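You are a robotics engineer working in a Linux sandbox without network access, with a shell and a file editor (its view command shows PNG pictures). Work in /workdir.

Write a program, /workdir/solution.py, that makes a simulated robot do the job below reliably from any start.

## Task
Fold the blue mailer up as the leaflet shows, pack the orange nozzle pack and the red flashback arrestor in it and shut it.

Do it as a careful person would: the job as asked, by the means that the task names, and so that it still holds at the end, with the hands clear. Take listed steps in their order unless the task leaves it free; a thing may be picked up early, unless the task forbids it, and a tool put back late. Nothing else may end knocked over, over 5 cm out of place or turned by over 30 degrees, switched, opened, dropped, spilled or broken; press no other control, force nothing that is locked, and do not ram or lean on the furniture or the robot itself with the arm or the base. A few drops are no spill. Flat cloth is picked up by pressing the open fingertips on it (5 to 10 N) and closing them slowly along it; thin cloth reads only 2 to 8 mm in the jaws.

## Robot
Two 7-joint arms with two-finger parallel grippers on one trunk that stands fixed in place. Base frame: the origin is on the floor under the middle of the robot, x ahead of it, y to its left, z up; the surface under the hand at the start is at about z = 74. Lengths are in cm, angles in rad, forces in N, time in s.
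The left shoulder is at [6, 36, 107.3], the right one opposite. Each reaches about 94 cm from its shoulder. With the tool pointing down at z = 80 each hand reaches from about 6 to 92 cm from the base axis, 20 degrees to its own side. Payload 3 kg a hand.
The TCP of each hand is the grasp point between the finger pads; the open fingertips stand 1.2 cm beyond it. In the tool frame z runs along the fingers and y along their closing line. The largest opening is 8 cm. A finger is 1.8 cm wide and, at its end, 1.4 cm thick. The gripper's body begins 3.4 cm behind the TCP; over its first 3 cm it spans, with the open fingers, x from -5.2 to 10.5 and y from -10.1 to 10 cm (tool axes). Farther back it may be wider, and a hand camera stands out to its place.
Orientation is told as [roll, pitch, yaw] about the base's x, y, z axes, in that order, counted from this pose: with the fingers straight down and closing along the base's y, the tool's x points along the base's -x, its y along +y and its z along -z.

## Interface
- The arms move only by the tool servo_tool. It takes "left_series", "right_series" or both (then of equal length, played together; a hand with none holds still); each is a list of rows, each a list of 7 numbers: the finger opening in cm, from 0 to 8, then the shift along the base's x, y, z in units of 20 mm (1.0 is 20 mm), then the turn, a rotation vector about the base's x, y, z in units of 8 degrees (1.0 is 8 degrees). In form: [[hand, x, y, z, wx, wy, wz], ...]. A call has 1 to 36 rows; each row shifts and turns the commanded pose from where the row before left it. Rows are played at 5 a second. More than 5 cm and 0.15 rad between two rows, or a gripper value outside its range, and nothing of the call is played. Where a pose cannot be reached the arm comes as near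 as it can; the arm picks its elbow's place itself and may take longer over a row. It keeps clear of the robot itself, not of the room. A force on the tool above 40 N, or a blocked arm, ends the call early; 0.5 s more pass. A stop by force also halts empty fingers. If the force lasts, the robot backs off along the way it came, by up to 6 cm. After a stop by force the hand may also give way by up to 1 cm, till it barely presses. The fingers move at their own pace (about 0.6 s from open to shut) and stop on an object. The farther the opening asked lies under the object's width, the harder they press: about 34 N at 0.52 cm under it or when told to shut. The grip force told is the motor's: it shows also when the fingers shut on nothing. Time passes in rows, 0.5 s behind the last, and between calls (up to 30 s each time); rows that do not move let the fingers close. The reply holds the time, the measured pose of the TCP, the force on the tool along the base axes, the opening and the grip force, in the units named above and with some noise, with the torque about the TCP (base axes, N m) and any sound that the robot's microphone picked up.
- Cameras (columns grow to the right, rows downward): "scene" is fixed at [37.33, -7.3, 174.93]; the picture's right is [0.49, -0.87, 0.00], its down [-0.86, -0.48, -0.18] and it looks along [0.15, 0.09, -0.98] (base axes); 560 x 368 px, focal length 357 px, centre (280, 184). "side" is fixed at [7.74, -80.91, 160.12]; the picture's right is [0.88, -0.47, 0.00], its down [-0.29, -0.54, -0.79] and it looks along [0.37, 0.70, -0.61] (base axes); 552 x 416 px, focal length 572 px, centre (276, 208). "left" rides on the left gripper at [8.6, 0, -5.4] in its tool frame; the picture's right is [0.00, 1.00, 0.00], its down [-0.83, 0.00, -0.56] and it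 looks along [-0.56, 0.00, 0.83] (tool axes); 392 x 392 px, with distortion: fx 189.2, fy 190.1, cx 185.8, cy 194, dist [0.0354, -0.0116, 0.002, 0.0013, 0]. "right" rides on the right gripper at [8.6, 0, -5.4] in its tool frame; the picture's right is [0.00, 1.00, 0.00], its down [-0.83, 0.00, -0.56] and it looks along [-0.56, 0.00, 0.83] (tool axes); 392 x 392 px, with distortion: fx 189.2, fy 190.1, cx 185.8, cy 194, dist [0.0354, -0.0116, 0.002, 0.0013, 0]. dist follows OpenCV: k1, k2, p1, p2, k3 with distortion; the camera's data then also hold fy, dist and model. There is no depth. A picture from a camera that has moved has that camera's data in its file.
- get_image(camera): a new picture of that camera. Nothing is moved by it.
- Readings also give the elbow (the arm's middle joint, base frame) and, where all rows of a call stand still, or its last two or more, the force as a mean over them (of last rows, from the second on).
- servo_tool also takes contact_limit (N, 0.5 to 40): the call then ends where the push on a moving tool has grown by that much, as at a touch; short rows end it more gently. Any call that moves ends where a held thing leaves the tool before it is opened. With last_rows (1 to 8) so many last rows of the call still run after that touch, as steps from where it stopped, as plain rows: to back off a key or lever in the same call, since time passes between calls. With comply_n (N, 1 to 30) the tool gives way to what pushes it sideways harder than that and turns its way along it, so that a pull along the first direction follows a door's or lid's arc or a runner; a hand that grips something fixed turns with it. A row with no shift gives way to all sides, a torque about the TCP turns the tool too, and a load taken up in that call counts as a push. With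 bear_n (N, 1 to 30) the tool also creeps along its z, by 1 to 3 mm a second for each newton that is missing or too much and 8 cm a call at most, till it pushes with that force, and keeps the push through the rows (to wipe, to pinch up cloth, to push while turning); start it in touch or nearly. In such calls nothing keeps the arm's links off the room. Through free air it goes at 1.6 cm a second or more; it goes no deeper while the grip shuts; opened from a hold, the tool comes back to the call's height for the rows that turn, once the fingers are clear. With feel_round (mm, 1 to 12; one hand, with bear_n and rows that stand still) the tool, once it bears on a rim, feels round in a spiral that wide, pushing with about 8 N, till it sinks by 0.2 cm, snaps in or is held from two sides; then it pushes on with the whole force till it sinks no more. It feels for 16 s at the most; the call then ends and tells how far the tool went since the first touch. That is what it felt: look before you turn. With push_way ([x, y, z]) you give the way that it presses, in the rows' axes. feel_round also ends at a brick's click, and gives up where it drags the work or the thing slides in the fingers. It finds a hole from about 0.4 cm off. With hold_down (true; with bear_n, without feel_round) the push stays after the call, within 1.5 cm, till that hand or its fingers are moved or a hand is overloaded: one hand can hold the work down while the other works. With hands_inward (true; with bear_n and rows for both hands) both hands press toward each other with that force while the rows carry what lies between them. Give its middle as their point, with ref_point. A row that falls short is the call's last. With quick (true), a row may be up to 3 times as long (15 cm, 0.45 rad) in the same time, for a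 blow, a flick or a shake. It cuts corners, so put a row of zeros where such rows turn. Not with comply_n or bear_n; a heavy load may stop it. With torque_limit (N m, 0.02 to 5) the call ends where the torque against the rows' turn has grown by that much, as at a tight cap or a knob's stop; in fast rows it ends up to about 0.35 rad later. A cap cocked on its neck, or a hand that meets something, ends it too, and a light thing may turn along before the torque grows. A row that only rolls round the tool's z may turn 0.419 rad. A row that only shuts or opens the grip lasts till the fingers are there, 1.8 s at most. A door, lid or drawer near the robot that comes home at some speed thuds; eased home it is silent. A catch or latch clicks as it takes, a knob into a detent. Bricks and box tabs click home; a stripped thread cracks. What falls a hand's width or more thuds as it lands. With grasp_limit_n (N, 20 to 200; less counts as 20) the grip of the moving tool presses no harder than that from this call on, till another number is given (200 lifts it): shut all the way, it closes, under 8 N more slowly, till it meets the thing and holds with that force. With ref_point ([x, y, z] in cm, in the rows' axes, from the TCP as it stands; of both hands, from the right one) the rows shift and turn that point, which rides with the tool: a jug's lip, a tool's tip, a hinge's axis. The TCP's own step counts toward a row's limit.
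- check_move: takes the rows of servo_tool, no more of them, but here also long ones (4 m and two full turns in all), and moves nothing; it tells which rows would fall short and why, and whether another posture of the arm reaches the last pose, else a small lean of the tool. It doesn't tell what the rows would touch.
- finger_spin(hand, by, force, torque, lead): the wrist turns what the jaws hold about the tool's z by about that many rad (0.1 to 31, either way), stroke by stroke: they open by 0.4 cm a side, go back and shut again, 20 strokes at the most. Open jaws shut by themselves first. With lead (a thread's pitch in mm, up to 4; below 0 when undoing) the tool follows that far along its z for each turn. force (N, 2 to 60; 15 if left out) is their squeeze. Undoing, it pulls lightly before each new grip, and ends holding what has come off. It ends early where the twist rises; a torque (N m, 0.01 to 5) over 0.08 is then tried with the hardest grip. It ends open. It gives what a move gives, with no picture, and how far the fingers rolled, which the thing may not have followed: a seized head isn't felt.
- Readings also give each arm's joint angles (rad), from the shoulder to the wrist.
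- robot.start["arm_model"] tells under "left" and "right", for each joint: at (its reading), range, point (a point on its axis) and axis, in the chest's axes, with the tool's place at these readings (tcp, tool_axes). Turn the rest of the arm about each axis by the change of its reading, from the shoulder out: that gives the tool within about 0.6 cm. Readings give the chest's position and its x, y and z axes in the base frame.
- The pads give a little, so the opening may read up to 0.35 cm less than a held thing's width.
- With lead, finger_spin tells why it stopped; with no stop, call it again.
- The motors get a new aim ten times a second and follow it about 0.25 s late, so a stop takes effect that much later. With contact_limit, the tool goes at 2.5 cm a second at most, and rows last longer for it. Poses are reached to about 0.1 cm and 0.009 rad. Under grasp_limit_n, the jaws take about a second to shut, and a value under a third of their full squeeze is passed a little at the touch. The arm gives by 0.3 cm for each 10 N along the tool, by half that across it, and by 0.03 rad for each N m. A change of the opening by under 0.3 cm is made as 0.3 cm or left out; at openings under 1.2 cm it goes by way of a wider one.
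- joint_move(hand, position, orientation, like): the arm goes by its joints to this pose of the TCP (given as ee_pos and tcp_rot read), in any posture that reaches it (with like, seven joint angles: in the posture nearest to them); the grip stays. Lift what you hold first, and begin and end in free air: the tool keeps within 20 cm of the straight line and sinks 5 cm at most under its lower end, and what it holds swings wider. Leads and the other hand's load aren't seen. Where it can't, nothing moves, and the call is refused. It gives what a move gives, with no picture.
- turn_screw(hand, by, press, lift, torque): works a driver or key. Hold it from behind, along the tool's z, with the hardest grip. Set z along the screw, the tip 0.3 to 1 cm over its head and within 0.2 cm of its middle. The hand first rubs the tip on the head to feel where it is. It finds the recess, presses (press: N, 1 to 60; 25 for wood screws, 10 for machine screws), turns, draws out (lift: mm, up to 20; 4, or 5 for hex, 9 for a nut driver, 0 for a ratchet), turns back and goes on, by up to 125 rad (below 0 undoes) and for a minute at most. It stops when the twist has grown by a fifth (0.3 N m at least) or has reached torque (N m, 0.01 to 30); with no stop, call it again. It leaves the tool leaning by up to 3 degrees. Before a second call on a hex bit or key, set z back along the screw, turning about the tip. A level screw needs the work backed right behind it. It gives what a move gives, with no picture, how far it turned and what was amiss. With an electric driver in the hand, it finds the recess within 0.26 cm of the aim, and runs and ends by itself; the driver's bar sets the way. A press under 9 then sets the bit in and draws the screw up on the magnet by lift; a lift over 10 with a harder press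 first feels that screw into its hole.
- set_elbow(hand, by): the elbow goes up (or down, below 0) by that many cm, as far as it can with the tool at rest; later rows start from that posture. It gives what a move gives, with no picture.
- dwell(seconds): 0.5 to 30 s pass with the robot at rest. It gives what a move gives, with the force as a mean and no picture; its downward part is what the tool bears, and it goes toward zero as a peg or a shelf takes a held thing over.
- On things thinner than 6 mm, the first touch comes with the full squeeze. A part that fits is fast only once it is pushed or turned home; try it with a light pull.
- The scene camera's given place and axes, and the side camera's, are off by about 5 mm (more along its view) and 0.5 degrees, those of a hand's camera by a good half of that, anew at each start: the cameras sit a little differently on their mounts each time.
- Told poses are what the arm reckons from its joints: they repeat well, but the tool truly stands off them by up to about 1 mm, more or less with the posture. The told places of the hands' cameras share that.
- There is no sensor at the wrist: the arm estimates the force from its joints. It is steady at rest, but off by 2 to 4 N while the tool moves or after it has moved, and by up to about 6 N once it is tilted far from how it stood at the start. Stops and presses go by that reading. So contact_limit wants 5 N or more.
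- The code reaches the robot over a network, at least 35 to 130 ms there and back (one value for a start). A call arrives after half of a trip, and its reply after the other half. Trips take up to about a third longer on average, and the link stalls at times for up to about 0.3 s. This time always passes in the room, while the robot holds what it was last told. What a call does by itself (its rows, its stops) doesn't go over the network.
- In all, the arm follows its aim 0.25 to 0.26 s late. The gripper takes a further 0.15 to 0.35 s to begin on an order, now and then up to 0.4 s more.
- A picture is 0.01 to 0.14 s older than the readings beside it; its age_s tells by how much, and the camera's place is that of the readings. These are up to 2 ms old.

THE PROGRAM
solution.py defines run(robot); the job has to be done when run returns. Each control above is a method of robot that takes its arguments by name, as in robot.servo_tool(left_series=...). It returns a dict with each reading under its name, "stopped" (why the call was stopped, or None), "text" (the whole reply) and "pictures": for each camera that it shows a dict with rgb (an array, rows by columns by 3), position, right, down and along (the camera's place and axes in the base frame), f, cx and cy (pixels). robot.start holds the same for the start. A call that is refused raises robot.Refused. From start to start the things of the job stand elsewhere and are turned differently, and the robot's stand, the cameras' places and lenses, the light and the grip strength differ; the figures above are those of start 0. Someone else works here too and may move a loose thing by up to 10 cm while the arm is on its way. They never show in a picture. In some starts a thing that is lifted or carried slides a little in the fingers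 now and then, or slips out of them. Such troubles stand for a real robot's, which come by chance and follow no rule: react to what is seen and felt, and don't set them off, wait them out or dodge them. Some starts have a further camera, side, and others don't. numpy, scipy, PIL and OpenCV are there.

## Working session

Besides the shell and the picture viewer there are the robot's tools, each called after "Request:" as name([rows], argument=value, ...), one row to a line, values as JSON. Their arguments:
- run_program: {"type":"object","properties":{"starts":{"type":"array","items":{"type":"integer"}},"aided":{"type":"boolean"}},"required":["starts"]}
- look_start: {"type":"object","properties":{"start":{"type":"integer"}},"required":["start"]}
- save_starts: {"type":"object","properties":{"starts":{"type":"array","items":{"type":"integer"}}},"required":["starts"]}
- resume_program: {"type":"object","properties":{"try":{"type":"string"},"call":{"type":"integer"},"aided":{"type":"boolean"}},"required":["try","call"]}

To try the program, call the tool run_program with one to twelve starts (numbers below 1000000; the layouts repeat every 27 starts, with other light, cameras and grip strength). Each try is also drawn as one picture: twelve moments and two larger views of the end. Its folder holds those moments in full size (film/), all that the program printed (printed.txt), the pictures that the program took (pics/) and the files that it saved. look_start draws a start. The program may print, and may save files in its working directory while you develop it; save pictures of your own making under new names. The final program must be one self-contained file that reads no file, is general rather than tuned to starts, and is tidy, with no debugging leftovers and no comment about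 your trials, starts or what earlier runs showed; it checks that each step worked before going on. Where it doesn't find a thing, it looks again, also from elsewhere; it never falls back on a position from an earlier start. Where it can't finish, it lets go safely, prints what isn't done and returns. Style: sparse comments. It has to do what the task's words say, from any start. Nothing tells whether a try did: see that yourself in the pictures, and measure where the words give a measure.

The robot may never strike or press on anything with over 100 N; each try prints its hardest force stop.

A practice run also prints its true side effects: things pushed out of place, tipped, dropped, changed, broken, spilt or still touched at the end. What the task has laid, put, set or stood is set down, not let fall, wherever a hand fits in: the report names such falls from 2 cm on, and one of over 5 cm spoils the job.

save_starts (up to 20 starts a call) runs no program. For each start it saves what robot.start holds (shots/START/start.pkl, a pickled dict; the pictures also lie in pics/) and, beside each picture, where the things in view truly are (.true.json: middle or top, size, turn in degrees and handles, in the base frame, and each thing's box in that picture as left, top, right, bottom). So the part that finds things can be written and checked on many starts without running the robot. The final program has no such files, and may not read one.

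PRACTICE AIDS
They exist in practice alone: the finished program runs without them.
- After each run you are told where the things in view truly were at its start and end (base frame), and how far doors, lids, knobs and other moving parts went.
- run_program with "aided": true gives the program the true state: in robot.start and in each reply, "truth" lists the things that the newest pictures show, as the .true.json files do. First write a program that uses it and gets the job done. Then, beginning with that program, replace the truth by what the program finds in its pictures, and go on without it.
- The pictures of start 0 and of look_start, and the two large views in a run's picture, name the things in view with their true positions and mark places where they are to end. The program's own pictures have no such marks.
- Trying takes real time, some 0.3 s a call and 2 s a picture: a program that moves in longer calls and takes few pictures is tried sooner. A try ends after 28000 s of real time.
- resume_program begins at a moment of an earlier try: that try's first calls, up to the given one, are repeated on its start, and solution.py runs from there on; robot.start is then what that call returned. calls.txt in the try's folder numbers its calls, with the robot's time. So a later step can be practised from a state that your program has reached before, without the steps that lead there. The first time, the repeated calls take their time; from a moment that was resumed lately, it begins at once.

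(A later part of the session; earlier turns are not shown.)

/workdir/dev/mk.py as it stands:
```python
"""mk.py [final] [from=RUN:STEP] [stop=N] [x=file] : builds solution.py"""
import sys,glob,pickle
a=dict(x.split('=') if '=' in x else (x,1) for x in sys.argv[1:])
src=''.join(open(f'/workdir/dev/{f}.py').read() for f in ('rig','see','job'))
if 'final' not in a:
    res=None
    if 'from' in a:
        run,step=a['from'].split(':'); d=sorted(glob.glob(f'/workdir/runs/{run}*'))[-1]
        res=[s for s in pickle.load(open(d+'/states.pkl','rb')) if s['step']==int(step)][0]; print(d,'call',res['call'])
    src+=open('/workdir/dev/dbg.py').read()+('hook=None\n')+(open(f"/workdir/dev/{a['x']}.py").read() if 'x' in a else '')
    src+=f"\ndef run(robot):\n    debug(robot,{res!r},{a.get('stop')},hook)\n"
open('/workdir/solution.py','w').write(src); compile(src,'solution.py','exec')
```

```bash
cd /workdir; cat dev/see.py; python3 dev/mk.py; ls runs | tail -20
```

```text
WALL, HALF_X, HALF_Y, PIVOT = 6.3, 6.15, 9.8, 0.15
LID, LID_Y = 11.9, 8.7
LID_HINGE = vec(HALF_X, 0, PIVOT + WALL)
POSE = ['x', 'y', 'yaw']
STRIDE = {'x': 0.3, 'y': 0.3, 'yaw': 1.0}
EARS = [(name, s) for s in SIDES for name in ('front ear', 'back ear')]

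# `shape` holds the corners of an item's coloured part, as it lies along x.
Item = namedtuple('Item', 'name side length width orange shape')
ITEMS = (Item('nozzle pack', LEFT, 8.5, 4.2, True, np.array([(x, y, z) for x in (-4.25, 4.25) for y in (-2.1, 2.1) for z in (0, 1.9)])),
         Item('flashback arrestor', RIGHT, 8.7, 2.2, False,
              np.array([(x, 0.9 * cos(a), 0.95 + 0.9 * sin(a)) for x in (-1.8, 1.8) for a in range(0, 360, 30)])))


class Panel:
    """A convex piece of the flat blank; x points to the lid, y to the left, and folds count upward."""

    def __init__(self, parent, hinge, axis, outline):
        self.parent, self.hinge, self.axis = parent, vec(*hinge, 0), vec(*axis, 0)
        self.corners = np.array([(x, y, 0.0) for x, y in outline])
        self.edges = np.roll(self.corners, -1, 0) - self.corners
        normals = np.cross(self.edges, [0, 0, 1]) / np.linalg.norm(self.edges, axis=1)[:, None]
        self.normals = normals * np.sign(normals[0] @ (self.corners[0] - self.corners.mean(0)))
        self.reach = (self.normals * self.corners).sum(1)

    def covers(self, points):
        return (points @ self.normals.T <= self.reach).all(1)


def blank():
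    def band(*half):
        return list(half) + [(x, -y) for x, y in half[::-1]]

    panels = {'floor': Panel(None, (0, 0), (0, 0), band((-HALF_X, HALF_Y), (HALF_X, HALF_Y))),
              'front': Panel('floor', (-HALF_X, 0), (0, 1), band((-12.45, 9.5), (-HALF_X, 9.5))),
              'back': Panel('floor', (HALF_X, 0), (0, -1), band((HALF_X, 9.5), (12.45, 9.5))),
              'lid': Panel('back', (12.45, 0), (0, -1), band((12.45, LID_Y), (24.35, LID_Y))),
              'tuck': Panel('lid', (24.35, 0), (0, -1), band((24.35, 8.3), (28.6, 8.25), (29.6, 7.55), (30.05, 6.6)))}
    ear = [(6.45, 9.5), (6.45, 14.7), (6.9, 15.25), (10.7, 15.25), (12.1, 12.55), (12.2, 9.5)]
    for s in SIDES:
        for name, parent, outline in (
                ('front ear', 'front', [(-x, y) for x, y in ear]),
                ('back ear', 'back', ear),
                ('outer', 'floor', [(-6.25, HALF_Y), (-6.25, 16.1), (6.25, 16.1), (6.25, HALF_Y)]),
                ('top', ('outer', s), [(-5.9, 16.1), (-5.9, 16.8), (5.9, 16.8), (5.9, 16.1)]),
                ('inner', ('top', s), [(-5.9, 16.8), (-5.6, 22.95), (5.6, 22.95), (5.9, 16.8)]),
                ('wing', 'lid', [(12.8, LID_Y), (13.1, 10.2), (14.75, 12.2), (17.6, 14.1), (21.85, 14.15), (23.8, LID_Y)])):
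            panels[name, s] = Panel(parent, (0, s * outline[0][1]), (s, 0), [(x, s * y) for x, y in outline])
    return panels


PANELS = blank()


def rim_points():
    """Points along the panels' outlines: panel number, place, outward direction, and whether the edge is a cut one."""
    rows = []
    for i, panel in enumerate(PANELS.values()):
        for corner, edge, out in zip(panel.corners, panel.edges, panel.normals):
            length = np.linalg.norm(edge)
            for along in steps(0.45, length - 0.45, 0.6) if length > 1.2 else ():
                p = corner + edge * along / length
                cut = not any(other.covers((p + 0.1 * out)[None])[0] for other in PANELS.values())
                tab = abs(p[1]) > 22.9 and 1.9 < abs(p[0]) < 4.5
                if not tab:
                    rows.append((i, p, out, cut))
    return [np.array(column) for column in zip(*rows)]


RIM_PANEL, RIM, RIM_OUT, RIM_CUT = rim_points()


def frames(state):
    """Rotation and shift of each panel into the base frame. The lid's angle is its angle to the table."""
    out = {'floor': (turn('z', state['yaw']), vec(state['x'], state['y'], TABLE + PIVOT))}
    angles = [state[k] - (state['back'] if k == 'lid' else 0) for k in PANELS if k != 'floor']
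    folds = Rotation.from_rotvec([p.axis * a * DEG for p, a in zip(list(PANELS.values())[1:], angles)]).as_matrix()
    for (name, panel), Q in zip(list(PANELS.items())[1:], folds):
        R, t = out[panel.parent]
        out[name] = R @ Q, t + R @ (panel.hinge - Q @ panel.hinge)
    return tuple(np.array(column) for column in zip(*out.values()))


def depths(placed, eye, points):
    """For each panel, the distance from the eye to its faces along the rays through the points."""
    rays = (points - eye) / np.linalg.norm(points - eye, axis=1)[:, None]
    nearest = np.full((len(PANELS), len(rays)), np.inf)
    for row, panel, R, t in zip(nearest, PANELS.values(), *placed):
        start, way = (eye - t) @ R, rays @ R
        for face in (-PIVOT, PIVOT):
            far = (face - start[2]) / (way[:, 2] + 1e-12)
            hit = (far > 0) & (far < row) & panel.covers(start + far[:, None] * way)
            row[hit] = far[hit]
    return nearest


class View:
    """A hand camera's picture; `mount` corrects the camera's told place (cm) and turn (degrees) in its own axes."""

    FINGER = np.array([(210, 122), (126, 46), (70, 46), (70, 110), (124, 175), (210, 175)])

    def __init__(self, side, picture, mount):
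        self.side, self.told = side, picture
        self.K = np.array([[picture['f'], 0, picture['cx']], [0, picture.get('fy', picture['f']), picture['cy']], [0, 0, 1]])
        self.dist = np.array(picture.get('dist', np.zeros(5)), float)
        self.remount(mount)
        self.rgb = cv2.GaussianBlur(np.asarray(picture['rgb'], np.float32), (0, 0), 0.6)
        r, g, b = np.moveaxis(self.rgb, 2, 0)
        self.blue = (b - r) / (b + r + 12)
        self.tone = b - 0.8 * r
        self.free = np.zeros(r.shape, np.uint8)
        self.free[3:364, 3:-3] = 1
        for s in SIDES:
            cv2.fillPoly(self.free, [np.int32(self.FINGER * (s, 1) + self.K[:2, 2])], 0)
        self.evidence = np.clip((self.blue - 0.15) * 10, -1, 1) * self.free
        ground = cv2.morphologyEx(np.ascontiguousarray(r), cv2.MORPH_OPEN, np.ones((7, 7)))
        self.pale = cv2.GaussianBlur((r - ground) / (ground + 25), (0, 0), 0.6) * self.free

    def remount(self, mount):
        axes = np.array([self.told[k] for k in ('right', 'down', 'along')], float).T
        self.eye = np.array(self.told['position']) + axes @ mount[:3]
        self.axes = axes @ Rotation.from_rotvec(mount[3:] * DEG).as_matrix()

    def project(self, points):
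        p = (points - self.eye) @ self.axes
        x, y = np.moveaxis(np.clip(p[..., :2] / np.maximum(p[..., 2:], 0.1), -5, 5), -1, 0)
        k1, k2, p1, p2, k3 = self.dist
        r2 = np.minimum(x * x + y * y, 2.5)
        grow = 1 + r2 * (k1 + r2 * (k2 + r2 * k3))
        x, y = x * grow + 2 * p1 * x * y + p2 * (r2 + 2 * x * x), y * grow + p1 * (r2 + 2 * y * y) + 2 * p2 * x * y
        return np.stack([x, y], -1) * np.diag(self.K)[:2] + self.K[:2, 2]

    @staticmethod
    def sample(image, pixels):
        return map_coordinates(image, [pixels[..., 1], pixels[..., 0]], order=1, output=float)

    def silhouette(self, placed):
        mask = np.zeros(self.free.shape, np.uint8)
        for panel, R, t in zip(PANELS.values(), *placed):
            cv2.fillConvexPoly(mask, np.int32(self.project(panel.corners @ R.T + t) * 4), 1, shift=2)
        return mask

    def rim(self, placed, among=True):
        """Rim points where blue should end against the room, and rim points where a pale cut edge should show on blue.

        Both come as panel numbers, places in the panels, pixels and outward ways in the picture."""
        i = np.flatnonzero(np.ones(len(RIM), bool) & among)
        panel, cut = RIM_PANEL[i], RIM_CUT[i]
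        R, t = placed[0][panel], placed[1][panel]
        p, out, normal = np.einsum('nij,nj->ni', R, RIM[i]) + t, np.einsum('nij,nj->ni', R, RIM_OUT[i]), R[:, :, 2]
        far = np.linalg.norm(p - self.eye, axis=1)
        ray = (p - self.eye) / far[:, None]
        facing, grazing = (normal * ray).sum(1, keepdims=True), (out * ray).sum(1, keepdims=True)
        across = np.sign(facing) * (facing * out - grazing * normal) / np.hypot(facing, grazing)
        shift = np.where(cut[:, None], -PIVOT * np.sign(facing) * normal, PIVOT * across)
        inside, at_rim, outside = (depths(placed, self.eye, p + shift + way * across) for way in (-0.3, 0.06, 0.4))
        own = panel, np.arange(len(i))
        at_rim[own] = outside[own] = np.inf
        beyond = np.minimum(at_rim, outside).min(0)
        in_front = np.where(cut, inside[own] < inside.min(0) + 0.01, np.abs(inside.min(0) - far) < 2) & np.isfinite(inside.min(0))
        ends = in_front & np.isinf(beyond) & (np.abs(facing[:, 0]) > 0.08)
        lines = cut & (grazing[:, 0] < -0.25) & np.isfinite(beyond) & (np.minimum(beyond, inside.min(0)) > far - 0.7)
        pixel = self.project(p)
        along = self.project(p + 0.1 * np.cross(normal, out)) - pixel
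        way = along[:, ::-1] * (1, -1) / (np.linalg.norm(along, axis=1, keepdims=True) + 1e-9)
        way *= np.sign((way * (self.project(p + 0.1 * across) - pixel)).sum(1, keepdims=True))
        free = self.sample(self.free, pixel) > 0.99
        return [(panel[k], (RIM[i] + np.einsum('nji,nj->ni', R, off))[k], self.project(p + off)[k], way[k])
                for k, off in ((ends & free, shift), (lines & free, 0 * shift))]

    def marks(self, placed, span, among=True):
        """For both kinds of rim point: panel, place in it, the pixel within `span` where it is seen, way, and how clearly (0 to 1)."""
        at = np.arange(-span - 2, span + 2.1, 0.25)
        for kind, (panel, local, pixel, way) in enumerate(self.rim(placed, among)):
            line = pixel[:, None] + way[:, None] * at[:, None]
            if kind == 0:
                tone, blue = self.sample(self.tone, line), self.sample(self.blue, line)
                strength = tone[:, 4:-12] - tone[:, 12:-4]
                clear = np.clip((blue[:, :-16] - 0.12) * 10, 0, 1) * np.clip((blue[:, :-16] - blue[:, 12:-4] - 0.05) * 6, 0, 1)
                clear *= (strength > 3) & (self.sample(self.free, line[:, 16:]) > 0.99)
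            else:
                strength = self.sample(self.pale, line[:, 8:-8])
                clear = np.clip(4 * strength - 0.4, 0, 1)
            peak = np.zeros(strength.shape, bool)
            peak[:, 1:-1] = (strength[:, 1:-1] >= strength[:, :-2]) & (strength[:, 1:-1] > strength[:, 2:])
            merit = peak * clear * (1 - 0.5 * np.abs(at[8:-8]) / span)
            n, j = np.arange(len(pixel)), np.clip(merit.argmax(1), 1, strength.shape[1] - 2)
            a, b, c = strength[n, j - 1], strength[n, j], strength[n, j + 1]
            offset = at[8 + j] + 0.125 * np.clip((c - a) / (2 * b - a - c + 1e-6), -1, 1)
            yield panel, local, pixel + offset[:, None] * way, way, (peak * clear)[n, j]

    def footprint(self, rays):
        """Middle, direction (degrees) and area of the patch that these rays span at an item's height."""
        patch = self.eye[:2] + rays[:, :2] * (TABLE + 1 - self.eye[2]) / rays[:, 2:]
        m = cv2.moments(cv2.convexHull(np.ascontiguousarray(patch, np.float32)))
        area = m['m00'] + 1e-6
        return vec(m['m10'] / area, m['m01'] / area, np.arctan2(2 * m['mu11'], m['mu20'] - m['mu02']) / 2 / DEG), area

    def sightings(self, item):
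        """Patches that may be the item, each as its misfit in size and its x, y and direction (degrees) in the base frame."""
        r, g, b = np.moveaxis(self.rgb + 6, 2, 0)
        red, yellow = np.log(r / g), np.log(g / b)
        wood = (red > 0.05) & (yellow > 0.05) & (r > 40)
        if not wood.any():
            return
        red, yellow = red - np.median(red[wood]), yellow - np.median(yellow[wood])
        vivid = (red > 0.22) & (r > 35) & (self.free > 0)
        gap = max(5, int(220 / (self.eye[2] - TABLE)))
        count, labels = cv2.connectedComponents(cv2.dilate(vivid.astype(np.uint8), np.ones((gap, gap))))
        for label in range(1, count):
            blob = vivid & (labels == label)
            if blob.sum() < 15 or (np.median(yellow[blob] / red[blob]) > 0.2) != item.orange:
                continue
            hull = cv2.convexHull(np.argwhere(blob)[:, ::-1].astype(np.float32))
            rays = np.insert(cv2.undistortPoints(hull, self.K, self.dist)[:, 0], 2, 1, axis=1) @ self.axes.T
            if rays[:, 2].max() > -0.3:
                continue
            seen, area = self.footprint(rays)
            place = seen.copy()
            for _ in range(6):
                model, full = self.footprint(item.shape @ turn('z', place[2]).T + vec(*place[:2], TABLE) - self.eye)
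                place += vec(*(seen - model)[:2], 0.6 * half_turn(seen[2] - model[2]))
            if 0.4 < area / full < 1.7:
                yield abs(np.log(area / full)), place


def agreement(views, state):
    """Blue pixels inside the mailer's silhouette, less the other pixels in it."""
    placed = frames(state)
    return sum(float(view.evidence[view.silhouette(placed) > 0].sum()) for view in views)


def climb(views, state, names, sizes=(4, 2, 1, 0.5)):
    """Pattern search for the best silhouette."""
    best = agreement(views, state)
    for size in sizes:
        better = True
        while better:
            better = False
            for name in names:
                for way in (1, -1):
                    while True:
                        trial = {**state, name: state[name] + way * size * STRIDE.get(name, 2.5)}
                        score = agreement(views, trial)
                        if score < best + 3:
                            break
                        state, best, better = trial, score, True
    return state, best


def swing(views, state, name, angles):
    """The angle of one flap at which its rim is seen best."""
    near = [name] if name == 'front' else [name, ('outer', name[1])]
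    among = np.isin(RIM_PANEL, [list(PANELS).index(n) for n in near])
    scores = [sum((mark[-1] - 0.15).sum() for view in views for mark in view.marks(frames({**state, name: a}), 1.5, among))
              for a in angles]
    return angles[int(np.argmax(scores))]


def refine(views, state, names, mounts=None):
    """Fits the named values, and the cameras' mounts if given, to the blue edges. Also returns the share of edges that fit."""
    start = np.array([state[n] for n in names] + [v for s in mounts or () for v in mounts[s]])
    spread = np.array([6 * STRIDE.get(n, 1.5) for n in names] + [0.3] * (len(start) - len(names)))

    def unpack(x):
        if mounts:
            mounts.update(zip(mounts, x[len(names):].reshape(-1, 6)))
            for view in views:
                view.remount(mounts[view.side])
        return {**state, **dict(zip(names, x))}

    x = start.copy()
    for span in (5, 4, 3, 2, 1.5, 1.5):
        placed = frames(unpack(x))
        marks = [(view, *mark) for view in views for mark in view.marks(placed, span)]

        def misses(x):
            R, t = frames(unpack(x))
            return np.concatenate([((view.project(np.einsum('nij,nj->ni', R[k], local) + t[k]) - pixel) * way).sum(1)
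                                   for view, k, local, pixel, way, _ in marks])

        clear = np.concatenate([mark[-1] for mark in marks])
        miss = misses(x)
        slope = np.array([(misses(x + step) - miss) / 0.01 for step in 0.01 * np.eye(len(x))]).T
        step = np.zeros(len(x))
        for _ in range(4):
            weight = clear / (1 + ((miss + slope @ step) / (0.25 * span)) ** 2) / 0.6 ** 2
            step = np.linalg.solve(slope.T * weight @ slope + np.diag(spread ** -2.0), (start - x) / spread ** 2 - slope.T @ (weight * miss))
        x = x + step
    return unpack(x), float(((clear > 0.3) & (np.abs(misses(x)) < 1)).sum() / max(len(clear), 60))


def locate(views, guesses, loose):
    """Fits the mailer's place and its loose flaps, starting from the best of the guesses."""
    ears = [name for name in loose if name in EARS]
    names = POSE + [name for name in loose if name not in EARS]
    fits = []
    for guess in guesses:
        shifted = ({**guess, 'x': guess['x'] + dx, 'y': guess['y'] + dy} for dx in steps(-12, 12, 3) for dy in steps(-15, 15, 3))
        fits.append(climb(views, max(shifted, key=lambda state: agreement(views, state)), names))
    state, _ = refine(views, max(fits, key=lambda fit: fit[1])[0], names)
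    if 'front' in loose and state['front'] > 55:
        state['front'] = swing(views, state, 'front', steps(54, 110, 2))
    for name in ears:
        state[name] = swing(views, state, name, steps(-50, 121, 3))
    return refine(views, state, names + ears)
052_start33
053_start33
054_start33
055_start100
055_start110
055_start114
056_start105
056_start111
056_start116
056_start119
056_start122
056_start127
057_start111
058_start105
058_start119
058_start127
058_start130
058_start133
058_start136
059_start127
```

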